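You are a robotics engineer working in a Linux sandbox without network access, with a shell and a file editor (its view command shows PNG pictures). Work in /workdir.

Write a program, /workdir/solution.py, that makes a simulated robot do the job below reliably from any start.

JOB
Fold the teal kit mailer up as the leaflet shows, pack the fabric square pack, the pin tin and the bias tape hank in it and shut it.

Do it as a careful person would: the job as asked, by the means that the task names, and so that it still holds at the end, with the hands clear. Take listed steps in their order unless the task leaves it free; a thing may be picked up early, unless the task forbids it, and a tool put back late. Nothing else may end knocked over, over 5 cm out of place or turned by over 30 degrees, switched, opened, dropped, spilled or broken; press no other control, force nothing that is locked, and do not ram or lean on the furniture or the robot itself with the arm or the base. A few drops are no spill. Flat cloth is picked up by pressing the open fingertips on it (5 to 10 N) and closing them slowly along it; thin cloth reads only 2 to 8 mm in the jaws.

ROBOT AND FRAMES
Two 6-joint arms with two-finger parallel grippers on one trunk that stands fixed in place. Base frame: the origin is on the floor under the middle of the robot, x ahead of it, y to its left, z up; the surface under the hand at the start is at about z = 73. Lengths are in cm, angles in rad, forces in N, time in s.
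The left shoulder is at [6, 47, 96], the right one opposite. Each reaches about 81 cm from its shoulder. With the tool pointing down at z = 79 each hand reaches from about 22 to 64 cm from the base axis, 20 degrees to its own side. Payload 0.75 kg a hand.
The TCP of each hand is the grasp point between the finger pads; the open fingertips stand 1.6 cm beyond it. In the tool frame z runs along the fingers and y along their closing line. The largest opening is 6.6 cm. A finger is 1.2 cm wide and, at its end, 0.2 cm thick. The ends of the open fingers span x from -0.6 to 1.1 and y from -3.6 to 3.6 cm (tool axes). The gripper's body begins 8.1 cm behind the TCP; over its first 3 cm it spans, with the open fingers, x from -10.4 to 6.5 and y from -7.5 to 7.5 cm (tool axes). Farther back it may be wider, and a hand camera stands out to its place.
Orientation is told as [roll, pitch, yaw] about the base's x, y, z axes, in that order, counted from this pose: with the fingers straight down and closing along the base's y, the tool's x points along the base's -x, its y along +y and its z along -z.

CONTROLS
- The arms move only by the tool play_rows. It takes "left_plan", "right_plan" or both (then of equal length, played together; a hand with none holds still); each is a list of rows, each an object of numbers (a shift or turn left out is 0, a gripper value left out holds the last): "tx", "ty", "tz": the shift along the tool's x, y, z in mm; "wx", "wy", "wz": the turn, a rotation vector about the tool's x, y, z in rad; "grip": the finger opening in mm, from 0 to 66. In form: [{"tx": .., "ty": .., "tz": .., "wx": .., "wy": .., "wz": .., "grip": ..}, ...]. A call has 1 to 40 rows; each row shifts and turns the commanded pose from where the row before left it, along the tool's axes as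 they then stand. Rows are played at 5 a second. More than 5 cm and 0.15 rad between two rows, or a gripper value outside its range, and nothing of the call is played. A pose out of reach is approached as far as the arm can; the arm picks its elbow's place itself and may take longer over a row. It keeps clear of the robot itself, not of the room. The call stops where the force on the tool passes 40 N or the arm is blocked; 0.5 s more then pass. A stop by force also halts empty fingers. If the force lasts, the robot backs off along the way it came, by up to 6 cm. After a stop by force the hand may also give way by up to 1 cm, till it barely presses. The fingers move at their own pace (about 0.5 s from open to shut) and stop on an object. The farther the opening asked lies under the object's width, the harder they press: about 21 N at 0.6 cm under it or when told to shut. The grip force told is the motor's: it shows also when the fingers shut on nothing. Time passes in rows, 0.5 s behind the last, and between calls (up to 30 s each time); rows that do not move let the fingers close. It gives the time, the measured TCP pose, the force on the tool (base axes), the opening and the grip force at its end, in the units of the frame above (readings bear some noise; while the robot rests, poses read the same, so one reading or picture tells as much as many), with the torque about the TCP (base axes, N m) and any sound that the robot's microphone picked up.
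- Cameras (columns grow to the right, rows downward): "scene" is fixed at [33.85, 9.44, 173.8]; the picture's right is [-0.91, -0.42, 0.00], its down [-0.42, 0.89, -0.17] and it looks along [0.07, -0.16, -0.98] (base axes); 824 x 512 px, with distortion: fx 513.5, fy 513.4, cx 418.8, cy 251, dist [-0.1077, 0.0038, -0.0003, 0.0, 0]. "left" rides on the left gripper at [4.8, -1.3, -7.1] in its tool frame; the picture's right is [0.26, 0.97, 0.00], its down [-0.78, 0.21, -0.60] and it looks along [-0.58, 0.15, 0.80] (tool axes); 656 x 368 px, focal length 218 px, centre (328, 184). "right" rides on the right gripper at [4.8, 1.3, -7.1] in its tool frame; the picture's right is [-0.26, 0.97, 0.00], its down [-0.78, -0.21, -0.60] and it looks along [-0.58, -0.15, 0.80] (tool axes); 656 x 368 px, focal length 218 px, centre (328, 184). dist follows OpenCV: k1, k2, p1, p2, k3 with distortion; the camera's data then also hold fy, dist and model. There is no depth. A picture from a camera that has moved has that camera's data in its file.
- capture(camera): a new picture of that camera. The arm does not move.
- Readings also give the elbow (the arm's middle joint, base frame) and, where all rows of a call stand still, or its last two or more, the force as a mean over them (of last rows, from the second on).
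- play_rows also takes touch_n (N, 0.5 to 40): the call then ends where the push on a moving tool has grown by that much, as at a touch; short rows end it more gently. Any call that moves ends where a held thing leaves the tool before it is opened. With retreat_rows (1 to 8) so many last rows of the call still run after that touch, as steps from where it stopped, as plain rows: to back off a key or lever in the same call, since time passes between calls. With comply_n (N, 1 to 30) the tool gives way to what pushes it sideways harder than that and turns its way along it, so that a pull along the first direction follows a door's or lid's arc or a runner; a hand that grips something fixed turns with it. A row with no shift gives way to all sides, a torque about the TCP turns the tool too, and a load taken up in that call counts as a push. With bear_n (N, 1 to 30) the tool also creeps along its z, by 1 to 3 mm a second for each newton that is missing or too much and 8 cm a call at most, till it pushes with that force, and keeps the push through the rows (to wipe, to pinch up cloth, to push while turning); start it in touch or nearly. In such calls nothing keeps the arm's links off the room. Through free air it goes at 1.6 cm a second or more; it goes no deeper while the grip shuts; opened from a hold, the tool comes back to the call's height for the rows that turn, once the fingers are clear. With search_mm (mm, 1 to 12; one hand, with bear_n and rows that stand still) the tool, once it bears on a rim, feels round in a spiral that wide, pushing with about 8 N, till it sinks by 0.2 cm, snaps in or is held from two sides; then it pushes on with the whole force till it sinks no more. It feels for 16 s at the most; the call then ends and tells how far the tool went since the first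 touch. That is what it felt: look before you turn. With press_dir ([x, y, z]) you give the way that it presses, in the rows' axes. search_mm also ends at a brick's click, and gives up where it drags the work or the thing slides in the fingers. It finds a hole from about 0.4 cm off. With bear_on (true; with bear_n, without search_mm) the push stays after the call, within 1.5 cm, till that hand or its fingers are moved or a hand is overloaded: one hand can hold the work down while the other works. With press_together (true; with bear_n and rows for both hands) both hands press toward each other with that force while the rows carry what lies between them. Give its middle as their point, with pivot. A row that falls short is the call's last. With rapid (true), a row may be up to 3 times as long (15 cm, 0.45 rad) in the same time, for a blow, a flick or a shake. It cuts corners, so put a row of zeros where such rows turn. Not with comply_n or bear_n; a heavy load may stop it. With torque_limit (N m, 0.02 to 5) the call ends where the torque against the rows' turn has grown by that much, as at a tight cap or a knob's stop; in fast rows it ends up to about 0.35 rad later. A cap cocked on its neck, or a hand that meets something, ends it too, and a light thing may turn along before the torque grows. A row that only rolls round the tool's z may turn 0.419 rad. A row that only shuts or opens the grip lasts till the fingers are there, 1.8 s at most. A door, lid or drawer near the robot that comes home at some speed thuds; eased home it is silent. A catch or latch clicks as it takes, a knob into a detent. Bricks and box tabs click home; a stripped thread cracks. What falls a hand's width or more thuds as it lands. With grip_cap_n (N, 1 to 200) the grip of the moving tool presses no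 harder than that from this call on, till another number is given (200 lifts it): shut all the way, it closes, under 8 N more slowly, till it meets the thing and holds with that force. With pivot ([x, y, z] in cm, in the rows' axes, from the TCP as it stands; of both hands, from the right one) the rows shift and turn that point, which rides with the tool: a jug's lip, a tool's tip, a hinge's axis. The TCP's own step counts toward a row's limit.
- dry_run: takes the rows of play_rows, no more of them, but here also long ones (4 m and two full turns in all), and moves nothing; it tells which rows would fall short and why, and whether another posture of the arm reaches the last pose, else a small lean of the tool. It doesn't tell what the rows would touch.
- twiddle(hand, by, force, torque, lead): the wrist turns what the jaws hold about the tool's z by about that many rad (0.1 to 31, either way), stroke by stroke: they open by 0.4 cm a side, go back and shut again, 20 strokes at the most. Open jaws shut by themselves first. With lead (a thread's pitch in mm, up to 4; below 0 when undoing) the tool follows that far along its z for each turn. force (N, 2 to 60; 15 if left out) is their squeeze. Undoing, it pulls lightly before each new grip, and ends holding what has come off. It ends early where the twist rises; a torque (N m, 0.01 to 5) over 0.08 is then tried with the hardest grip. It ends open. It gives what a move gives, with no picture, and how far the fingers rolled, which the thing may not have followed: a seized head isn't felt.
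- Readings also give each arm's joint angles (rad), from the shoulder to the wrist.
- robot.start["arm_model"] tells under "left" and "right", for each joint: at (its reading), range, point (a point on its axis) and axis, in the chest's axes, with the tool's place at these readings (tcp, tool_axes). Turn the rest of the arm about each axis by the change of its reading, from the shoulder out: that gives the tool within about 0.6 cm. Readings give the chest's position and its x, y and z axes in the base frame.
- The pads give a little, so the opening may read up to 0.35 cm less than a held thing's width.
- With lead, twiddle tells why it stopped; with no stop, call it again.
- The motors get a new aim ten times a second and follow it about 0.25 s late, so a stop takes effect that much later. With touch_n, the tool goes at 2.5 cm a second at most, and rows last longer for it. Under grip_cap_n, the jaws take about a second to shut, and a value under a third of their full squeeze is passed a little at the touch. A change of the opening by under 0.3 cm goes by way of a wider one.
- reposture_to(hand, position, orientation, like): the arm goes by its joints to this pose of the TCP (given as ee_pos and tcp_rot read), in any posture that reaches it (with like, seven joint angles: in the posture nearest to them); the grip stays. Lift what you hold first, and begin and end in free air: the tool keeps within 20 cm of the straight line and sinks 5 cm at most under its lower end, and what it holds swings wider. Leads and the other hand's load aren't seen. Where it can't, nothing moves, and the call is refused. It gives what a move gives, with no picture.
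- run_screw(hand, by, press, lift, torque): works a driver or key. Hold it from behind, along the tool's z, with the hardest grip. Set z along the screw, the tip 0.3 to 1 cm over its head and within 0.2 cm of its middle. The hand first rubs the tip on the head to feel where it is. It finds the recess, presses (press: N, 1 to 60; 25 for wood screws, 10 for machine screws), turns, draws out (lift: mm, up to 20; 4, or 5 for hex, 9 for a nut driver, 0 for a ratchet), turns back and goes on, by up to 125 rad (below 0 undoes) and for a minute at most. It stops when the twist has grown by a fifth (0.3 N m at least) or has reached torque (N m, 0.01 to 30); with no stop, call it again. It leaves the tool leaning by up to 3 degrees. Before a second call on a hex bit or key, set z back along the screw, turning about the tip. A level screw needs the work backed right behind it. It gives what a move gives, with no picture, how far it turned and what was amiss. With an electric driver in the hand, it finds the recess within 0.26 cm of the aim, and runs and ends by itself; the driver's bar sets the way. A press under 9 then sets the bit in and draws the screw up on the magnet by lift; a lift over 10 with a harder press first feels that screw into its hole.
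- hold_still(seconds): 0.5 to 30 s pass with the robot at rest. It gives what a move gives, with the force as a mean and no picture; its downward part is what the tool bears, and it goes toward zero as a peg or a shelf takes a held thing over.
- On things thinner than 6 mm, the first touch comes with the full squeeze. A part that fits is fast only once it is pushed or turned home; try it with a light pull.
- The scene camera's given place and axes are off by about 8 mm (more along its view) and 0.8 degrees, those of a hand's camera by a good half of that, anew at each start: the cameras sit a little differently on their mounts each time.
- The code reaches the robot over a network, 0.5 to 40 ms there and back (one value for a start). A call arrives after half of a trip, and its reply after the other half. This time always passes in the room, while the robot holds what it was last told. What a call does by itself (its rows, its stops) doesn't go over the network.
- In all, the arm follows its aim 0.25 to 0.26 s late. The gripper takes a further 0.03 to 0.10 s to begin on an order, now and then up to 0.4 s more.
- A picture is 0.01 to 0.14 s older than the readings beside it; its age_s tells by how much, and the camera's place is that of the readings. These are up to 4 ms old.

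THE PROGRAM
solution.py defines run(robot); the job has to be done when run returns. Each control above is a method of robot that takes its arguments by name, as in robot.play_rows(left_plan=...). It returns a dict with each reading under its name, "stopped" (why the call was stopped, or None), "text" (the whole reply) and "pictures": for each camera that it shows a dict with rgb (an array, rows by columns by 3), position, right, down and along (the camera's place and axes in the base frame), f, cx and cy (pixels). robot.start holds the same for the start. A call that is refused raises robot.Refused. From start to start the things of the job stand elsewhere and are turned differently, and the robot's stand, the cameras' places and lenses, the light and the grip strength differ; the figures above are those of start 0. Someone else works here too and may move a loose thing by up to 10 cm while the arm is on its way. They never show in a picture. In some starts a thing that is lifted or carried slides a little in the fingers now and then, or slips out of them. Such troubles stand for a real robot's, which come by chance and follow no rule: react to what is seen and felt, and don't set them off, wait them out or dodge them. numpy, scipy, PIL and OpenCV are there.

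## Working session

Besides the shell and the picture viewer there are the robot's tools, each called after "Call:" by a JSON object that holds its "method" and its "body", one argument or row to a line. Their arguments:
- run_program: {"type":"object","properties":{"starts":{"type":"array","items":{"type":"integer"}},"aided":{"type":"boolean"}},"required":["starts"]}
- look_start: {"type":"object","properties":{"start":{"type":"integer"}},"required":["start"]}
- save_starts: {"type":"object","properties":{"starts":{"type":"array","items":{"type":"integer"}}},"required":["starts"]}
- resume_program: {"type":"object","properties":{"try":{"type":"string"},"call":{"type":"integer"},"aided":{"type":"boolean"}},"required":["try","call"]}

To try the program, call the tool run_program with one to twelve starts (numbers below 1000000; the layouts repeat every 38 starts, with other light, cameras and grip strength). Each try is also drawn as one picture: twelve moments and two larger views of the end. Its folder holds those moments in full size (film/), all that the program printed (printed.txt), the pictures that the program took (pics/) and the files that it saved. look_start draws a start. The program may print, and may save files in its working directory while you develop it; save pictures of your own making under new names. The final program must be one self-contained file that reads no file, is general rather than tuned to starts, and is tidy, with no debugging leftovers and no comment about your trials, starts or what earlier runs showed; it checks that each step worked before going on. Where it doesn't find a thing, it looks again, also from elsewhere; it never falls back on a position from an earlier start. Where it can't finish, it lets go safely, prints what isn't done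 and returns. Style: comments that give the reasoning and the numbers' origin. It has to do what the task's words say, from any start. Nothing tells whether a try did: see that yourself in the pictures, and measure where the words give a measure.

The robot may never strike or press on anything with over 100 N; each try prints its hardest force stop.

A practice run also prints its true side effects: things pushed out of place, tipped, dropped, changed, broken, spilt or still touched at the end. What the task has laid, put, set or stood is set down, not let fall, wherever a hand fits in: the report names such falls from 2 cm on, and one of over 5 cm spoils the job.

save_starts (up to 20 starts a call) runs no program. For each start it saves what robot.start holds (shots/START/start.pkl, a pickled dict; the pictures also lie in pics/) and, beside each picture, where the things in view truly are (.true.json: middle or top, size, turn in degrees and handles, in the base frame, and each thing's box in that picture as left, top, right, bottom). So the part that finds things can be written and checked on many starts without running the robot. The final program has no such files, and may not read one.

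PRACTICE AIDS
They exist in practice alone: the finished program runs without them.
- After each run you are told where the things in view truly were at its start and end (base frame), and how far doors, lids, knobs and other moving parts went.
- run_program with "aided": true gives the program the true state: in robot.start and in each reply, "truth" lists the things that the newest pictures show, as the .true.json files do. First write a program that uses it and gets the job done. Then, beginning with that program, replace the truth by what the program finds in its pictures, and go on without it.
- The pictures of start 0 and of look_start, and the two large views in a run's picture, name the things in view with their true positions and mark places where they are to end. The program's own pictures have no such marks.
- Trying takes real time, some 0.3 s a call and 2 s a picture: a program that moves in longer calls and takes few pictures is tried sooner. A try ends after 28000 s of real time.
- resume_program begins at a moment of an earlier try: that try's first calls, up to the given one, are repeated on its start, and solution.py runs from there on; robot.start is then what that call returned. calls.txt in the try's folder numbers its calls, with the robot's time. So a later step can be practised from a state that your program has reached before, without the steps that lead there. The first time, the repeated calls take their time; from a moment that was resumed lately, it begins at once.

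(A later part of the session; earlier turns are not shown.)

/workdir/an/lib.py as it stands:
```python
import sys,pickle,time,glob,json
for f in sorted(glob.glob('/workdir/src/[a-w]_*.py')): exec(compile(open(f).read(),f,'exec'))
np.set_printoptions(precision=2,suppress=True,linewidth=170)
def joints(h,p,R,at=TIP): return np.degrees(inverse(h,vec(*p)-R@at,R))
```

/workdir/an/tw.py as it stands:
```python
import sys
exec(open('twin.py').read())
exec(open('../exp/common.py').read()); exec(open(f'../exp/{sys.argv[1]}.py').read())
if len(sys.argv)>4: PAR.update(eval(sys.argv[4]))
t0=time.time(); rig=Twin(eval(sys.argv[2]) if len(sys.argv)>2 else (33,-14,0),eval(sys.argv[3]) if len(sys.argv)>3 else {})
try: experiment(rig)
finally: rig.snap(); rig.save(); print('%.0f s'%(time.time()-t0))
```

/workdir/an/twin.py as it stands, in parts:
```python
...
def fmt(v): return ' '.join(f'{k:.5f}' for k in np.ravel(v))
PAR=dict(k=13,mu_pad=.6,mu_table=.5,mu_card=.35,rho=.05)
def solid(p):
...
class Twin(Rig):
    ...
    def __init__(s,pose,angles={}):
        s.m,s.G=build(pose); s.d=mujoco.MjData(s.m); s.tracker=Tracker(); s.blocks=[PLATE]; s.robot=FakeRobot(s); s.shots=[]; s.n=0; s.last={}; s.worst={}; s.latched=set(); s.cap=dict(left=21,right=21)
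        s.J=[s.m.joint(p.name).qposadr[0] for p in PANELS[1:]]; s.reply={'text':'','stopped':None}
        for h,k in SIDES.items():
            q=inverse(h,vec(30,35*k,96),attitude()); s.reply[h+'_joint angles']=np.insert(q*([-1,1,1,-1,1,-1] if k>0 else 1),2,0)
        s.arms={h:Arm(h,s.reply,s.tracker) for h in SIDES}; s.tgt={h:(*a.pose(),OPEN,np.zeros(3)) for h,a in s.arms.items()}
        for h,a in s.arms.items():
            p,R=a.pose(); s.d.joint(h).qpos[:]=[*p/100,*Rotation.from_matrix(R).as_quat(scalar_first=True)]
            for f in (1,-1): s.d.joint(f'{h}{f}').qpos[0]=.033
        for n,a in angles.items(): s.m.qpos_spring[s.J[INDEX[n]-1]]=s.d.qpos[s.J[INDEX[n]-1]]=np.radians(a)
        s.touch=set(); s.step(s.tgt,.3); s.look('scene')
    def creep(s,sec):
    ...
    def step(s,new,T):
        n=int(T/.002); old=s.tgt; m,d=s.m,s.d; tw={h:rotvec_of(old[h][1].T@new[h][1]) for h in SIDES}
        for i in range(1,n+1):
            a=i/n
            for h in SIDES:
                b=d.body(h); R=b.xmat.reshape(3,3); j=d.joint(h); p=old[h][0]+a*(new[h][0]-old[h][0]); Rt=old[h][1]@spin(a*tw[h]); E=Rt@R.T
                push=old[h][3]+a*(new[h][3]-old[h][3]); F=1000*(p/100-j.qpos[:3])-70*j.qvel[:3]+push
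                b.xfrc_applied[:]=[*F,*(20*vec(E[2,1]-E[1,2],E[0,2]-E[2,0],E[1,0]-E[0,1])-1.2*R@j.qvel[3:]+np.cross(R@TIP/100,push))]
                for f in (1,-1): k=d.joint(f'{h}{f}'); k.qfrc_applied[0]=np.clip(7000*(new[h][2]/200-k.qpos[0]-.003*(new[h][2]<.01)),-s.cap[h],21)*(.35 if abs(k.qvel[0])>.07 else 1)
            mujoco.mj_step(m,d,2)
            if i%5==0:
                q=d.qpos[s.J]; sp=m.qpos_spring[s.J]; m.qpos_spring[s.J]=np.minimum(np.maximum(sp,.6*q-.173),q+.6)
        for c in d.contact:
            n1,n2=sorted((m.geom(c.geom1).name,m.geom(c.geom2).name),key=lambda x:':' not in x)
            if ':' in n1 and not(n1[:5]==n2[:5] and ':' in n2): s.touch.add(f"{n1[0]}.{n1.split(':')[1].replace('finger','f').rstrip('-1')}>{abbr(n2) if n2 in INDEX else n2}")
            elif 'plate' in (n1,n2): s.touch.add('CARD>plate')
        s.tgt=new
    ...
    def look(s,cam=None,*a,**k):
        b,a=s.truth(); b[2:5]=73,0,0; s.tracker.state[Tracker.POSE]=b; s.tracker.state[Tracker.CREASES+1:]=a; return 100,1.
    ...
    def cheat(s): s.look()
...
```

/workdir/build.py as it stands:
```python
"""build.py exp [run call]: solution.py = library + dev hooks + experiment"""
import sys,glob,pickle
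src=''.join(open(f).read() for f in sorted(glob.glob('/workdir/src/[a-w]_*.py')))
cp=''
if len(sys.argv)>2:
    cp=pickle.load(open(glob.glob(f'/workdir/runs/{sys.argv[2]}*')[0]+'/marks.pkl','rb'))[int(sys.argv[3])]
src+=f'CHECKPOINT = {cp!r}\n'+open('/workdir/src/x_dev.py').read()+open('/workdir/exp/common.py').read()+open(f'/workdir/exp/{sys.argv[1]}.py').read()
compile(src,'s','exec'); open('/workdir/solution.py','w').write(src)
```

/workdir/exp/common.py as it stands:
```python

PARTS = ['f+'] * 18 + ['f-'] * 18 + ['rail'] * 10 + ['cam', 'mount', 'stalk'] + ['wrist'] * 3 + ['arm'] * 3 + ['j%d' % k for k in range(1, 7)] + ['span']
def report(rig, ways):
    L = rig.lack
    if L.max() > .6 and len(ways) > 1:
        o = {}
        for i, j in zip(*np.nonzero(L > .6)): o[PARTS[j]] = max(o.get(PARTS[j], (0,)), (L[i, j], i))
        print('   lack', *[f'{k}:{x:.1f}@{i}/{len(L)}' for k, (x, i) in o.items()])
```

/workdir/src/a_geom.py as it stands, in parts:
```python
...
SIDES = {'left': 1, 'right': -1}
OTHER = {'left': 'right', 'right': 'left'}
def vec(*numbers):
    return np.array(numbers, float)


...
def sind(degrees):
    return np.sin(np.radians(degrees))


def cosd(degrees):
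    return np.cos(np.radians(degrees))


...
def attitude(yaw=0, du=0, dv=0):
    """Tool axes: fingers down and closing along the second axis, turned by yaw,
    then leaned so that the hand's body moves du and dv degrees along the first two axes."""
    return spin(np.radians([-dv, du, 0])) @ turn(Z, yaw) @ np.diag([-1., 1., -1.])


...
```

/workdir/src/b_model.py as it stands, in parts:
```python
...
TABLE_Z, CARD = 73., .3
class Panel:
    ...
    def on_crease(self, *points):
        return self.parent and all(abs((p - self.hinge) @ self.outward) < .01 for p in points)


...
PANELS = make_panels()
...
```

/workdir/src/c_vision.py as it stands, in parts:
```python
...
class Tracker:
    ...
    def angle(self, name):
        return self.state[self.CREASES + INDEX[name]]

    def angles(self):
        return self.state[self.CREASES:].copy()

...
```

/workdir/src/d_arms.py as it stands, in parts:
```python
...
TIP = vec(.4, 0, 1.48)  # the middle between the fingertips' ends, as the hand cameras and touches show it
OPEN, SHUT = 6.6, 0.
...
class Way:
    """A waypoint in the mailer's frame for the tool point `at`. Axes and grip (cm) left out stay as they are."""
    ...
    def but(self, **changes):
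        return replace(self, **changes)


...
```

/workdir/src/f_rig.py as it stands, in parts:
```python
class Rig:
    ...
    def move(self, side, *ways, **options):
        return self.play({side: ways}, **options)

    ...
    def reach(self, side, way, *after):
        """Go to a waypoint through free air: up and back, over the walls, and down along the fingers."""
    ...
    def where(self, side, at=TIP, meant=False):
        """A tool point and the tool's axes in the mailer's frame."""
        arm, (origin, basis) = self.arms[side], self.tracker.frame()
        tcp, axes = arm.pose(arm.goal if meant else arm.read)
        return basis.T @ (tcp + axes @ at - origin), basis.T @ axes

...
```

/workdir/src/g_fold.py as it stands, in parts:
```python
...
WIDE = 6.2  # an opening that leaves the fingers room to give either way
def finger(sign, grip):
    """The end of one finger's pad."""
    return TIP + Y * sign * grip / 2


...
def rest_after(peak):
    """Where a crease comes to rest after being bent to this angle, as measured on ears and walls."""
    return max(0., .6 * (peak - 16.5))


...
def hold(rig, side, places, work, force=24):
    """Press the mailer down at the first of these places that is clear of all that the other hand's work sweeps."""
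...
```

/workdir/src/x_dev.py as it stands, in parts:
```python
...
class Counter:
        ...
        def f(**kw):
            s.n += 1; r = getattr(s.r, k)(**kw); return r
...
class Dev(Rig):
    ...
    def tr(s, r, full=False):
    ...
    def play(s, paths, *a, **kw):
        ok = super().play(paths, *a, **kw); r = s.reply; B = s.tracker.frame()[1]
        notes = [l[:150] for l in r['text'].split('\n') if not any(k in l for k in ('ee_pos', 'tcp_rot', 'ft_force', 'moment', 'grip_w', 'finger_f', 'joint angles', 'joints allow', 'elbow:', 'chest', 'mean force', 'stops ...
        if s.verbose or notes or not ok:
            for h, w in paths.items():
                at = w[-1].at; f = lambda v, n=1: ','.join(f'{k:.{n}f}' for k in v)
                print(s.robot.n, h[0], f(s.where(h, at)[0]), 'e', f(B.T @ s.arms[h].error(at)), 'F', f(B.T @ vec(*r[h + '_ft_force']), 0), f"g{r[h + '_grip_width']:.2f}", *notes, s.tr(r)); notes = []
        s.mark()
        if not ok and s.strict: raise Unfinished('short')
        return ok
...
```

```bash
cd /workdir; python - <<'E'
s=open('an/twin.py').read()
s=s.replace("PAR=dict(k=13,","PAR=dict(m=1.,k=13,")
s=s.replace("""        s.touch=set(); s.step(s.tgt,.3)""","""        s.peak=np.array([angles.get(p.name,0)/.6+16.5 for p in PANELS[1:]]); s.JI=[s.m.joint(p.name).id for p in PANELS[1:]]; s.M=PAR['m']/100*np.array([np.ptp([c@p.axis for c in p.corners if p.on_crease(c)]) for p in PANELS[1:]])
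        s.touch=set(); s.step(s.tgt,.3)""")
s=s.replace("""q=d.qpos[s.J]; sp=m.qpos_spring[s.J]; m.qpos_spring[s.J]=np.minimum(np.maximum(sp,.6*q-.173),q+.6)""","""s.peak=np.maximum(s.peak,np.degrees(d.qpos[s.J])); rest=.6*(s.peak-16.5); m.qpos_spring[s.J]=np.radians(rest); m.jnt_stiffness[s.JI]=s.M*np.interp(s.peak,(16.5,40),(1,.85))/np.radians(s.peak-rest)""")
open('an/twin.py','w').write(s)
E
cat > exp/e17.py <<'E'
def chain(a, t, i):
    """(w, z) of the outer hinge, top crease, inner crease; direction of the inner wall"""
    e = lambda k: vec(cosd(k), sind(k))
    p0 = vec(9.3, CARD / 2); p1 = p0 + 6.35 * e(a); p2 = p1 + .75 * e(a + t)
    return p0, p1, p2, e(a + t + i)
def side_way(side, wz, lean, grip, at, a, t, i, **k):
    s = SIDES[side]
    return Way((0, s * wz[0], wz[1]), attitude(0, 0, lean * s), grip, at, touching=(side + ' inner', side + ' top', side + ' outer'),
               folds={side + ' outer': a, side + ' top': t, side + ' inner': i}, **k)
def raise_ways(rig, side, peak=92, r=3.5, last=100):
    g = rig.tracker.angle(side + ' inner') + rig.tracker.angle(side + ' top')
    def way(a, total, grip, back=0.):
        _, _, p2, d = chain(a, 0, total - a)
        return side_way(side, p2 + (r + back) * d, 90 - total, grip, TIP, a, 0, total - a)
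    rest = rest_after(peak)
    return [way(0, g, 3.5, 5), way(0, g, 3.5), way(0, g, 1.5), way(0, g, SHUT), way(0, g, SHUT),
            *[way(k * peak, g + k * (last - g), SHUT) for k in np.linspace(0, 1, 10)[1:]],
            *[way(peak + k * (rest - peak), last, SHUT) for k in np.linspace(0, 1, 5)[1:]], way(rest, last, 4), way(rest, last, 4), way(rest, last, 4, 5)]
def roll_way(side, a, t, i, r, lean, gap=0., room=0.):
    s = SIDES[side]; p0, p1, p2, d = chain(a, t, i)
    tip = p2 + r * d + (CARD / 2 + .1 + gap) * vec(d[1], -d[0])
    close, along = vec(cosd(lean), -sind(lean)), vec(sind(lean), cosd(lean))
    pts = np.vstack([np.linspace(p0, p1, 60), np.linspace(p1, p2, 6)]) - tip
    pts = pts[pts @ along > 0]
    grip = min(WIDE, (pts @ close).max() + CARD / 2 + room) if len(pts) else WIDE
    return side_way(side, tip, lean, grip, finger(-s, grip), a, t, i)
def roll_ways(rig, side):
    T = rig.tracker; a, g = T.angle(side + ' outer'), T.angle(side + ' inner') + T.angle(side + ' top')
    return [roll_way(side, a, 0, g, 4.3, 45, 2, 3), roll_way(side, a, 0, g, 4.3, 45, .3, 3), roll_way(side, 58, 3, 75, 4.3, 45, 0, 3), roll_way(side, 66, 5, 88, 4.3, 45, 0, 1.5),
            roll_way(side, 76, 7, 100, 4.3, 38), roll_way(side, 86, 10, 114, 4.2, 20), roll_way(side, 90, 20, 127, 4.2, 5), roll_way(side, 90, 45, 118, 4, 0), roll_way(side, 90, 75, 103, 3.5, 0)]
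def experiment(rig):
    h = 'right'
    if not hasattr(rig, 'saved'): rig.look(); hold(rig, 'left', [(0, 5)], raise_ways(rig, h))
    ways = raise_ways(rig, h); rig.reach(h, ways[0])
    for i in range(1, len(ways), 4): rig.move(h, *ways[i:i + 4], step=1)
    rig.cheat()
    ways = roll_ways(rig, h)
    rig.reach(h, ways[0]); rig.move(h, *ways[1:3], step=.7)
    for w in ways[3:]: rig.move(h, w, step=.7)
    w = ways[-1]
    rig.move(h, *[w.but(grip=0)] * 3); rig.look(h)
    rig.move(h, *[w.but(grip=0, push=-15 * Z)] * 3); rig.look(h)
    rig.move(h, *[Way(rig.where(h, meant=True)[0], grip=3)] * 3)
    rig.move(h, *[Way(rig.where(h, meant=True)[0] + 7 * Z, grip=5)] * 3); rig.look(h)
E
cd an; python tw.py e17 "(38.4,-11,-12)" "{'front':70,'right front ear':77,'right inner':63}"
```

```text
hold [0. 5.] 0.0 [ 0.  -0.7 -0.7] [ 0.9  0.4 -0.3]
1 l 0.0,5.0,1.6 F -0,-0,-0 F=70 RFE=77 RI=63 |38.4 -11.0 -0.0 y-12 t0|  
2 l -0.0,5.0,0.5 F -0,-0,23  l.f>B 
3 r -0.0,-20.3,7.8 F 0,0,-0  l.f>B 
4 r 0.0,-18.0,3.3 F 0,-0,0  l.f>B r.f>RI 
5 r 0.0,-15.5,8.1 F 0,-1,-1 RO=39 RT=-3 RI=43  l.f>B r.f>RI 
6 r 0.0,-10.2,10.6 F 0,-2,0 RFE=86 RO=80 RT=-7 RI=23  l.f>B r.f>RI 
7 r 0.0,-12.6,9.5 F 0,-1,-1 RFE=77 RO=57 RT=-3 RI=47  l.f>B r.f>RI 
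8 r 0.0,-12.8,13.5 F -0,0,0 RO=42 RT=0 RI=63  l.f>B r.f>RI 
9 r 0.0,-15.7,9.7 F -0,0,-0  l.f>B 
10 r 0.0,-10.2,9.4 F 0,-0,0 RO=57 RT=3 RI=74  l.f>B r.f>RI 
11 r 0.0,-8.3,8.5 F 0,-0,1 RO=65 RT=6 RI=85  l.f>B r.f>RI 
12 r 0.0,-6.8,7.3 F 0,-2,2 RFE=83 RO=74 RI=97  l.f>B r.f>RI r.f>RO 
13 r -0.0,-6.0,5.6 F 0,-1,2 RFE=87 RO=84 RT=11 RI=110  l.f>B r.f>RI r.f>RO 
14 r -0.0,-6.6,4.2 F -0,-0,3 RO=89 RT=14 RI=128  l.f>B r.f>RI r.f>RO 
15 r -0.0,-7.3,3.8 F -0,0,5 RT=24 RI=132  l.f>B r.f>RI r.f>RO 
16 r -0.0,-8.0,3.7 F -0,2,5 RT=34  l.f>B r.f>RI r.f>RO 
17 r -0.0,-8.2,3.7 F -0,0,5 RT=43 RI=128  l.f>B r.f>RI r.f>RO 
18 r -0.0,-8.2,3.6 F -0,-1,19 RT=49 RI=124  l.f>B r.f>RI r.f>RO 
19 r 0.0,-8.6,3.2 F 0,2,-0 RT=39 RI=118  l.f>B r.f>RI 
20 r 0.0,-8.8,10.2 F -0,0,0 RFE=77 RO=43 RT=20 RI=72  l.f>B r.f>RI 
21 s
```

```bash
cd /workdir; python build.py e17 049 88
```

```text
(no output)
```

Call:
{"method": "resume_program", "body": {
  "try": "049_start12",
  "call": 88,
  "aided": true
}}

```text
start 12: the program ran to its end; ended at 198 s after 11 calls; force stops 1, the hardest at 40 N; side effects: kit box right inner is still touched; picture: runs/050_start12/film.png
truly, at the start (base frame, cm): teal kit mailer middle [38.2, -12.3, 73.1], turned -102.0 degrees; fabric square pack middle [55.6, 26.0, 74.2], turned 121.0 degrees; teal kit mailer inside top [38.6, -12.4, 73.3], turned -102.0 degrees; pin tin middle [48.5, 22.8, 74.2], turned 112.0 degrees; bias tape hank middle [42.2, 18.7, 74.2], turned 120.0 degrees; teal kit mailer front wall middle [29.6, -10.5, 73.1], turned to 0.0 degrees (shut 90.0, open 0.0); notions tray middle [49.0, 22.6, 73.6], turned 117.0 degrees; teal kit mailer left front ear middle [32.1, 0.7, 73.1], turned to -0.0 degrees (shut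 90.0, open 0.0); teal kit mailer left outer wall middle [40.8, -0.1, 73.1], turned to -0.0 degrees (shut 90.0, open 0.0); teal kit mailer right front ear middle [27.3, -21.7, 73.1], turned to -0.0 degrees (shut 90.0, open 0.0); teal kit mailer left inner wall middle [42.3, 6.6, 73.1], turned to 0.0 degrees (shut 90.0, open 0.0); teal kit mailer back wall middle [46.8, -14.2, 73.1], turned to -0.0 degrees (shut 90.0, open 0.0); teal kit mailer right outer wall middle [35.5, -24.6, 73.1], turned to -0.0 degrees (shut 90.0, open 0.0); teal kit mailer left wall top middle [41.6, 3.3, 73.1], turned to 0.0 degrees (shut 90.0, open 0.0); teal kit mailer left back ear middle [49.1, -2.9, 73.1], turned to 0.0 degrees (shut 90.0, open 0.0); teal kit mailer right wall top middle [34.8, -28.0, 73.1], turned to 0.0 degrees (shut 90.0, open 0.0)
truly, at the end (base frame, cm): teal kit mailer middle [38.5, -10.4, 73.1], turned -103.0 degrees; fabric square pack middle [56.0, 26.6, 74.2], turned 120.0 degrees; teal kit mailer inside top [38.9, -10.5, 73.3], turned -103.0 degrees; pin tin middle [48.8, 23.6, 74.2], turned 111.0 degrees; bias tape hank middle [42.3, 19.7, 74.2], turned 119.0 degrees; teal kit mailer right wall top middle [36.2, -21.0, 79.6], turned to 6.2 degrees (shut 90.0, open 0.0); teal kit mailer right inner wall middle [36.8, -18.0, 79.7], turned to 102.9 degrees (shut 90.0, open 0.0); teal kit mailer right outer wall middle [36.3, -20.3, 76.2], turned to 76.5 degrees (shut 90.0, open 0.0); teal kit mailer right front ear middle [32.0, -18.5, 76.9], turned to 83.1 degrees (shut 90.0, open 0.0); teal kit mailer left outer wall middle [41.3, 1.8, 73.2], turned to 0.2 degrees (shut 90.0, open 0.0); teal kit mailer front wall middle [31.8, -8.9, 76.0], turned to 66.1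 degrees (shut 90.0, open 0.0); teal kit mailer left front ear middle [34.3, 2.3, 75.9], turned to -0.1 degrees (shut 90.0, open 0.0); teal kit mailer back wall middle [47.1, -12.4, 73.1], turned to 0.0 degrees (shut 90.0, open 0.0); teal kit mailer right back ear middle [44.5, -23.5, 73.2], turned to 0.2 degrees (shut 90.0, open 0.0); teal kit mailer left back ear middle [49.5, -1.1, 73.2], turned to 0.3 degrees (shut 90.0, open 0.0); teal kit mailer left wall top middle [42.0, 5.2, 73.2], turned to -0.0 degrees (shut 90.0, open 0.0)
truly, parts that move: teal kit mailer front wall turns from 90 (shut) to 0 (open) degrees: 0 at the start, 0 to 81.3 on the way, 66.1 at the end; teal kit mailer left front ear turns from 90 (shut) to 0 (open) degrees: -0 at the start, -0.1 to -0 on the way, -0.1 at the end; teal kit mailer left outer wall turns from 90 (shut) to 0 (open) degrees: -0 at the start, -0 to 0.2 on the way, 0.2 at the end; teal kit mailer right front ear turns from 90 (shut) to 0 (open) degrees: -0 at the start, -2.2 to 139.6 on the way, 83.1 at the end; teal kit mailer left inner wall turns from 90 (shut) to 0 (open) degrees: 0 at the start, -0.1 to 0 on the way, -0.1 at the end; teal kit mailer back wall turns from 90 (shut) to 0 (open) degrees: -0 at the start, -0 to -0 on the way, 0 at the end; teal kit mailer right outer wall turns from 90 (shut) to 0 (open) degrees: -0 at the start, -0.1 to 77.7 on the way, 76.5 at the end; teal kit mailer left wall top turns from 90 (shut) to 0 (open) degrees: 0 at the start, -0.1 to 0 on the way, -0 at the end
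89 r -0.1,-20.6,7.6 e -0.1,-0.2,0.0 F 2,1,4 g3.52 |38.4 -11.0 0.0 y-12 t0| RI=63 F=70 RFE=76 
90 r 0.1,-17.9,3.1 e 0.1,0.2,-0.1 F -6,-3,5 g0.22 
91 r -0.0,-15.2,8.1 e -0.0,0.2,-0.2 F -3,-3,-4 g0.22 RI=37 RO=42 
92 r -0.0,-10.4,10.3 e -0.0,-0.4,-0.4 F -6,-11,-3 g0.22 RI=21 RT=-2 RO=78 F=68 RFE=84 
93 r -0.0,-12.5,9.3 e -0.0,0.1,-0.2 F 7,9,-4 g0.22 RI=44 RO=57 RFE=76 
94 r -0.2,-12.8,13.5 e -0.2,0.0,-0.0 F -0,-1,-6 g3.98 RI=50 RT=-0 RO=39 
95 r -0.3,-17.1,8.9 e -0.3,0.2,0.1 F -4,-3,5 g6.17 
96 r 0.3,-10.0,9.2 e 0.3,0.1,-0.2 F -5,-5,5 g6.17 RT=3 RI=74 RO=59 
97 r 0.4,-8.2,8.4 e 0.4,0.0,-0.0 F -4,-4,5 g6.17 RT=4 RI=86 RO=67 RFE=79 
98 r 0.4,-6.6,7.1 e 0.4,-0.0,0.0 F -6,-6,3 g4.83 RT=6 RI=99 RO=77 RFE=83 F=66 
99 r 0.5,-6.7,6.9 e 0.0,-0.0,-0.0 F 2,2,2 g4.05 stopped in row 2 (left hand): the force on the tool passed its limit at 40 N (the readings are from after the stop); the commanded pose is now the mea |38.5 -10.4 0.1 y-13 t0| RI=103 
UNFINISHED short
```

```bash
cd /workdir; ls runs/050*/film; python -c "
from PIL import Image
im=Image.open('runs/050_start12/film.png'); print(im.size)"
```

```text
00_120s.png
01_129s.png
02_129s.png
03_138s.png
04_149s.png
05_158s.png
06_158s.png
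07_167s.png
08_178s.png
09_192s.png
10_192s.png
11_198s.png
(1280, 1000)
```

View /workdir/runs/050_start12/film.png

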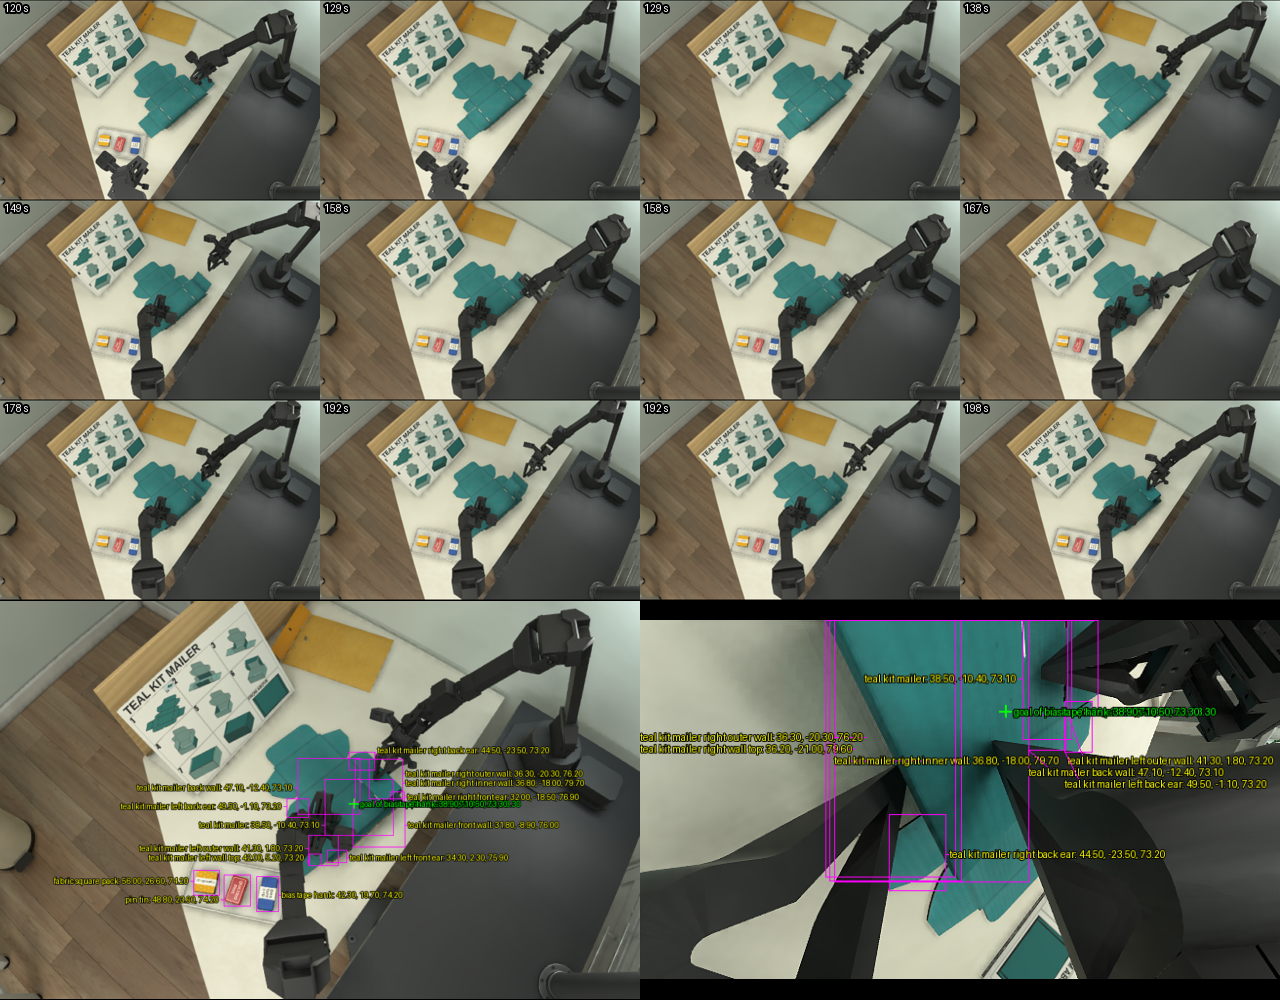

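```bash
cd /workdir; python - <<'E'
s=open('src/x_dev.py').read()
s=s.replace("""*notes, s.tr(r)); notes = []""","""*(['H', f(B.T @ vec(*r[OTHER[h] + '_ft_force']), 0)] if s.arms[OTHER[h]].push.any() else []), *notes, s.tr(r)); notes = []""")
open('src/x_dev.py','w').write(s)
s=open('exp/e17.py').read()
s=s[:s.index('def experiment')]
open('exp/roll.py','w').write(s)
open('exp/e18.py','w').write(s+'''
def experiment(rig):
    h = 'right'
    print(rig.reply['left_ft_force'], rig.where('left')[0], rig.where('left', meant=True)[0])
    p = rig.where('left', meant=True)[0]
    rig.move('left', Way(p, push=-16 * Z))
    ways = roll_ways(rig, h)
    for w in ways[5:]: rig.move(h, w, step=.7)
    w = ways[-1]
    rig.move(h, *[w.but(grip=0)] * 3); rig.look(h)
    rig.move(h, *[w.but(grip=0, push=-15 * Z)] * 3); rig.look(h)
    rig.move(h, *[Way(rig.where(h, meant=True)[0], grip=3)] * 3)
    rig.move(h, *[Way(rig.where(h, meant=True)[0] + 7 * Z, grip=5)] * 3); rig.look(h)
''')
E
python build.py e18 050 98
```

```text
(no output)
```

Call:
{"method": "resume_program", "body": {
  "try": "050_start12",
  "call": 98,
  "aided": true
}}

```text
start 12: the program ran to its end; ended at 209 s after 8 calls; force stops 1, the hardest at 40 N; side effects: kit box is still touched; kit box right side is still touched; kit box right inner is still touched; picture: runs/051_start12/film.png
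truly, at the start (base frame, cm): teal kit mailer middle [38.2, -12.3, 73.1], turned -102.0 degrees; fabric square pack middle [55.6, 26.0, 74.2], turned 121.0 degrees; teal kit mailer inside top [38.6, -12.4, 73.3], turned -102.0 degrees; pin tin middle [48.5, 22.8, 74.2], turned 112.0 degrees; bias tape hank middle [42.2, 18.7, 74.2], turned 120.0 degrees; teal kit mailer front wall middle [29.6, -10.5, 73.1], turned to 0.0 degrees (shut 90.0, open 0.0); notions tray middle [49.0, 22.6, 73.6], turned 117.0 degrees; teal kit mailer left front ear middle [32.1, 0.7, 73.1], turned to -0.0 degrees (shut 90.0, open 0.0); teal kit mailer left outer wall middle [40.8, -0.1, 73.1], turned to -0.0 degrees (shut 90.0, open 0.0); teal kit mailer right front ear middle [27.3, -21.7, 73.1], turned to -0.0 degrees (shut 90.0, open 0.0); teal kit mailer left inner wall middle [42.3, 6.6, 73.1], turned to 0.0 degrees (shut 90.0, open 0.0); teal kit mailer back wall middle [46.8, -14.2, 73.1], turned to -0.0 degrees (shut 90.0, open 0.0); teal kit mailer right outer wall middle [35.5, -24.6, 73.1], turned to -0.0 degrees (shut 90.0, open 0.0); teal kit mailer left wall top middle [41.6, 3.3, 73.1], turned to 0.0 degrees (shut 90.0, open 0.0); teal kit mailer left back ear middle [49.1, -2.9, 73.1], turned to 0.0 degrees (shut 90.0, open 0.0); teal kit mailer right wall top middle [34.8, -28.0, 73.1], turned to 0.0 degrees (shut 90.0, open 0.0)
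truly, at the end (base frame, cm): teal kit mailer middle [38.4, -10.9, 73.2], turned -102.0 degrees; fabric square pack middle [56.0, 26.6, 74.2], turned 120.0 degrees; teal kit mailer inside top [38.7, -11.0, 73.3], turned -102.0 degrees; pin tin middle [48.8, 23.6, 74.2], turned 111.0 degrees; bias tape hank middle [42.3, 19.7, 74.2], turned 119.0 degrees; teal kit mailer right wall top middle [36.4, -20.0, 79.8], turned to 9.7 degrees (shut 90.0, open 0.0); teal kit mailer right inner wall middle [36.9, -17.7, 78.0], turned to 121.9 degrees (shut 90.0, open 0.0); teal kit mailer right outer wall middle [36.3, -20.0, 76.3], turned to 90.3 degrees (shut 90.0, open 0.0); teal kit mailer right front ear middle [32.1, -18.8, 76.9], turned to 90.1 degrees (shut 90.0, open 0.0); teal kit mailer left outer wall middle [41.0, 1.3, 73.2], turned to 0.1 degrees (shut 90.0, open 0.0); teal kit mailer left front ear middle [34.3, 1.7, 76.0], turned to -0.1 degrees (shut 90.0, open 0.0); teal kit mailer front wall middle [31.8, -9.5, 76.1], turned to 69.2 degrees (shut 90.0, open 0.0); teal kit mailer left wall top middle [41.8, 4.7, 73.2], turned to -0.1 degrees (shut 90.0, open 0.0); teal kit mailer left back ear middle [49.3, -1.6, 73.2], turned to 0.3 degrees (shut 90.0, open 0.0); teal kit mailer right back ear middle [44.3, -24.0, 73.2], turned to 0.2 degrees (shut 90.0, open 0.0); teal kit mailer back wall middle [47.0, -12.8, 73.2], turned to 0.0 degrees (shut 90.0, open 0.0)
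truly, parts that move: teal kit mailer front wall turns from 90 (shut) to 0 (open) degrees: 0 at the start, 0 to 71.1 on the way, 69.2 at the end; teal kit mailer left front ear turns from 90 (shut) to 0 (open) degrees: -0 at the start, -0.1 to -0 on the way, -0.1 at the end; teal kit mailer left outer wall turns from 90 (shut) to 0 (open) degrees: -0 at the start, -0 to 0.1 on the way, 0.1 at the end; teal kit mailer right front ear turns from 90 (shut) to 0 (open) degrees: -0 at the start, -0 to 118.7 on the way, 90.1 at the end; teal kit mailer left inner wall turns from 90 (shut) to 0 (open) degrees: 0 at the start, -0.1 to 0 on the way, -0.1 at the end; teal kit mailer back wall turns from 90 (shut) to 0 (open) degrees: -0 at the start, -0 to -0 on the way, 0 at the end; teal kit mailer right outer wall turns from 90 (shut) to 0 (open) degrees: -0 at the start, -0 to 98.7 on the way, 90.3 at the end; teal kit mailer left wall top turns from 90 (shut) to 0 (open) degrees: 0 at the start, -0.1 to 0 on the way, -0.1 at the end
[1.9, -1.4, 27.7] [0.22 5.02 0.41] [-0.    5.    0.61]
99 l 0.1,5.1,0.5 e 0.1,0.1,-0.1 F 10,-7,7 g0.00 |38.4 -11.0 0.0 y-13 t0| RT=6 RI=100 RO=77 RFE=83 F=66 
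100 r 0.4,-5.2,5.8 e 0.4,0.7,0.5 F -4,-5,7 g4.21 H 9,-7,6 RI=103 RO=95 RFE=114 F=69 
101 r 0.4,-5.3,5.5 e 0.4,1.3,1.7 F -8,-9,20 g3.84 H 8,-7,5 RT=4 RI=106 RO=99 RFE=119 F=71 
102 r 0.5,-5.6,5.5 e 0.5,1.7,2.2 F -8,-10,25 g3.74 H 9,-5,6 
103 r 0.5,-6.1,5.5 e 0.5,2.1,2.3 F 1,9,18 g3.70 H 7,-6,7 RT=1 RI=109 RFE=117 
104 r 0.5,-6.6,5.5 e 0.5,1.6,2.3 F -4,2,21 g3.12 H 7,-5,6 RI=119 RO=95 RFE=103 
105 look r 57 0.97 [ 38.2 -10.7 -12.1] F=68 RFE=76 RO=39 RT=-2 RI=50 / |38.3 -11.0 0.0 y-12 t0| RI=119 RO=95 RFE=103 F=70 
106 r 0.6,-7.3,5.1 e -0.0,-0.0,0.0 F -2,-6,-0 g2.69 H -6,4,3 stopped in row 4 (right hand): the force on the tool passed its limit at 40 N (the readings are from after the stop); the commanded pose is now the me RT=10 RI=122 RO=90 RFE=90 
UNFINISHED short
```

```bash
cd /workdir; cat exp/e14.py | head -30; head -c 1500 runs/045*/printed.txt; head -c 1200 runs/044*/printed.txt
```

```text
def straddle(rig, h, name, point, yaw, sign, width, lean, cap=8, press=14, first=True, chunk=3):
    axis = PANELS[INDEX[name]].axis; R = attitude(yaw); a0 = -2.8 if first else 0
    w = min(OPEN, width + .7)
    way = Way((*point, CARD), turn(axis, a0) @ R, w, finger(sign, w))
    rig.reach(h, way.but(point=way.point + 2 * Z), way.but(point=way.point + .6 * Z))
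    rig.move(h, way, way.but(push=-press * Z), step=.4)
    way = way.but(push=-press * Z, grip=0, at=finger(sign, width))
    rig.move(h, *[way] * 6, grip_cap_n=cap)
    ways = [way.but(axes=turn(axis, a) @ R) for a in np.linspace(a0, lean, 1 + int((lean - a0) / 4))[1:]]
    for i in range(0, len(ways), chunk): rig.move(h, *ways[i:i + chunk])
    rig.look(h)
    rest = rest_after(truth_angle(rig, name)) - rig.tracker.angle(name) * (not first)
    rig.move(h, ways[-1].but(axes=turn(axis, lean / 2) @ R))
    rig.move(h, *[way.but(axes=turn(axis, lean / 2) @ R, grip=OPEN, at=finger(sign, OPEN), push=(0, 0, 0), point=way.point + .3 * Z)] * 2)
    let_go(rig, h); rig.cheat(); rig.tracker.loosen(.5, 3); rig.look(h)
def experiment(rig):
    rig.verbose = False
    if not CHECKPOINT: calibrate(rig)
    rig.verbose = True
    straddle(rig, 'right', 'front', (-5.55, -4), 90, -1, 6.2, 52)
    a = rig.tracker.angle('front')
    straddle(rig, 'right', 'front', (-5.3, -4), 90, -1, 6.2 * cosd(a) + .5, 50, 12, first=a < 5)
46 r -5.2,-3.1,1.0 e 0.1,-0.1,0.1 F 0,1,4 g6.59 |38.4 -12.1 0.1 y-12 t0| F=35 
47 r -5.1,-3.0,0.5 e 0.2,0.0,0.2 F 2,3,19 g6.58 
48 r -5.7,-3.0,0.4 e -0.2,-0.0,0.1 F -7,-11,22 g4.62 |38.1 -12.0 0.1 y-12 t0| F=41 
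49 r -5.8,-3.0,0.4 e -0.3,-0.0,0.1 F -8,-11,22 g3.67 F=50 
50 r -5.8,-2.8,0.4 e -0.4,0.2,0.1 F -5,-5,20 g3.10 F=57 
51 r -5.6,-2.8,0.5 e -0.2,0.2,0.2 F -6,-9,21 g1.84 F=69 
52 r -5.6,-2.8,0.5 e -0.2,0.2,0.2 F -5,-9,19 g0.93 |38.1 -11.8 0.0 y-12 t0| F=78 
53 r -5.8,-2.8,0.5 e -0.4,0.2,0.2 F -6,-10,21 g0.31 F=84 
54 r -5.8,-2.8,0.4 e -0.3,0.2,0.1 F -6,-8,22 g0.31 
55 r -6.5,-2.3,1.3 e -1.1,0.7,1.0 F -14,-14,31 g6.22 |39.9 -11.6 0.1 y-12 t0| F=47 
56 r -6.4,-2.2,1.6 e -0.0,-0.0,0.0 F 5,5,3 g6.36 stopped in row 3 (right hand): the force on the tool passed its limit at 40 N (the readings are from after the stop); the commanded pose is now the me 
UNFINISHED short
   lack rail:1.4@6/7
46 r -11.2,-4.2,3.5 e -0.0,0.0,0.0 F 3,11,-3 g4.09 right hand out of reach, approached as far as the arm can: row 9 (row 9: the arm would meet the robot's body; short by 0.6 cm and 0.087 rad) |38.1 -12.4 0.1 y-12 t0| F=6 
UNFINISHED short
```

```bash
cd /workdir; for r in 042 043 047; do echo $r; sed -n '/^def experiment/,$p' runs/$r*/solution.py | head -8 | cut -c1-220; grep -v look runs/$r*/printed.txt | head -12 | cut -c1-130; done
```

```text
042
def experiment(rig):
    rig.verbose = False
    if not CHECKPOINT: calibrate(rig)
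    rig.verbose = True
    wall(rig, 'back', 75, [(0, 2), (-2, 4), (-2, 6)])
    wall(rig, 'back', 105, [(-2, 5), (-3, 7.5)])
    wall(rig, 'back', 135, [(-2, 7.5), (-4, 7.5)])
== back call 20
hold [0. 2.] 0.0 [ 0.2 -0.7 -0.7] [-0.4  0.6 -0.7]
21 l 0.3,2.2,1.9 e 0.3,0.2,0.2 F -8,6,7 g0.04 |38.2 -12.3 0.0 y-12 t0| 
22 l 0.3,2.1,0.6 e 0.3,0.1,-0.1 F 6,-2,28 g0.04 
23 r 9.1,-14.3,1.3 e 0.1,0.2,0.4 F -5,-3,5 g6.19 
24 r 8.9,-14.5,0.3 e -0.1,0.1,0.1 F 5,2,12 g6.04 
25 r 9.0,-14.2,0.4 e 0.0,-0.1,0.1 F -9,-14,10 g6.21 
26 r 8.4,-12.9,2.8 e -0.7,0.5,-0.3 F 6,1,-7 g6.19 
27 r 8.8,-15.4,3.2 e -0.2,0.0,0.1 F 7,3,-6 g6.19 
29 r 9.0,-14.5,0.9 e 0.0,0.1,0.0 F -6,-3,4 g6.19 
30 r 9.0,-14.6,0.3 e -0.0,0.0,0.0 F 4,-1,14 g5.99 
31 r 9.1,-14.3,0.3 e 0.1,-0.2,0.1 F -8,-12,13 g6.20 
043
def experiment(rig):
    rig.verbose = False
    if not CHECKPOINT: calibrate(rig)
    rig.verbose = True
    straddle(rig, 'right', 'front', (-5.55, -4), 90, -1, 6.2, 52)
    a = rig.tracker.angle('front')
    straddle(rig, 'right', 'front', (-5.3, -4), 90, -1, 6.2 * cosd(a) + .5, 50, 12, first=a < 5)
21 r -5.5,-4.1,1.1 e 0.0,-0.1,0.2 F 0,1,4 g6.59 |38.2 -12.3 0.0 y-12 t0| 
22 r -5.5,-4.1,0.5 e 0.1,-0.1,0.2 F 0,-3,25 g6.60 
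23 r -5.9,-4.1,0.4 e -0.3,-0.1,0.1 F -8,-13,26 g6.07 |38.0 -12.2 0.1 y-12 t0| 
24 r -5.8,-4.0,0.4 e -0.2,-0.0,0.1 F -7,-11,24 g6.08 F=12 
25 r -5.7,-4.0,0.5 e -0.2,0.0,0.2 F -8,-11,25 g6.07 F=25 
26 r -5.6,-3.9,0.5 e -0.1,0.1,0.2 F -6,-10,24 g6.05 F=37 
27 r -5.6,-3.9,0.5 e -0.1,0.1,0.2 F -8,-9,24 g6.03 F=50 
28 r -5.6,-3.9,0.5 e -0.0,0.1,0.2 F -8,-11,24 g6.02 F=54 
30 r -5.7,-4.0,0.5 e -0.2,0.0,0.2 F 2,1,14 g6.02 F=28 
31 r -5.8,-3.6,0.7 e -0.3,0.4,0.1 F -1,-2,-6 g6.61 F=23 
32 r -8.0,-3.8,4.1 e 0.1,0.2,0.1 F -1,-0,-5 g6.61 
34 r -5.4,-4.1,1.0 e -0.1,-0.1,0.1 F 0,1,3 g6.61 
047
def experiment(rig):
    h = 'right'
    f = Fold(rig, h, 'right inner', 0, 5.97, 0)
    f.lift(0, 46); rig.cheat(); rig.tracker.loosen(.3, 1); rig.look('scene')
    ways = ear_ways(rig, h, 'front', 170); hold(rig, 'left', [(0, 5)], ways); rig.reach(h, ways[0])
    for i in range(1, len(ways), 4): rig.move(h, *ways[i:i + 4], step=1)
    rig.cheat()
    ways = roll_ways(rig, h)
64 r -0.2,-16.2,0.8 e -0.2,0.1,-0.1 F 1,1,4 g6.61 |38.2 -11.6 0.1 y-13 t0| F=70 
65 r -0.3,-16.3,0.5 e -0.3,-0.0,0.2 F -5,-5,30 g6.57 
66 r -0.2,-16.7,0.5 e -0.2,-0.3,0.2 F -7,-9,30 g6.13 |38.2 -11.8 0.1 y-13 t0| 
67 r -0.2,-16.4,0.5 e -0.2,-0.0,0.2 F -1,-0,17 g5.83 RI=23 
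68 r 0.0,-15.3,4.3 e 0.0,0.1,0.1 F -1,-1,-6 g6.60 |38.4 -11.6 0.1 y-13 t0| RI=15 
hold [0. 5.] 0.0 [-0.  -0.7 -0.7] [ 0.9  0.4 -0.3]
70 l 0.4,5.1,1.9 e 0.4,0.1,0.3 F -10,7,4 g0.00 
71 l 0.2,5.0,0.5 e 0.2,0.0,-0.1 F 9,-5,27 g0.00 
72 r -10.2,-13.0,5.7 e -0.0,0.0,-0.1 F 1,2,3 g0.01 
73 r -7.2,-13.1,2.8 e -0.0,0.0,-0.2 F 3,7,-4 g0.01 RFE=7 F=84 
74 r -4.1,-10.9,3.8 e -0.5,-0.4,-0.4 F -10,-10,6 g0.01 RFE=12 RO=-3 LFE=-9 F=112 RT=2 
75 r -3.2,-9.3,3.9 e 0.6,-2.1,-0.3 F -11,-31,17 g0.01 |39.1 -11.2 0.2 y-10 t1| RFE=10 F=116 LFE=-20 
```

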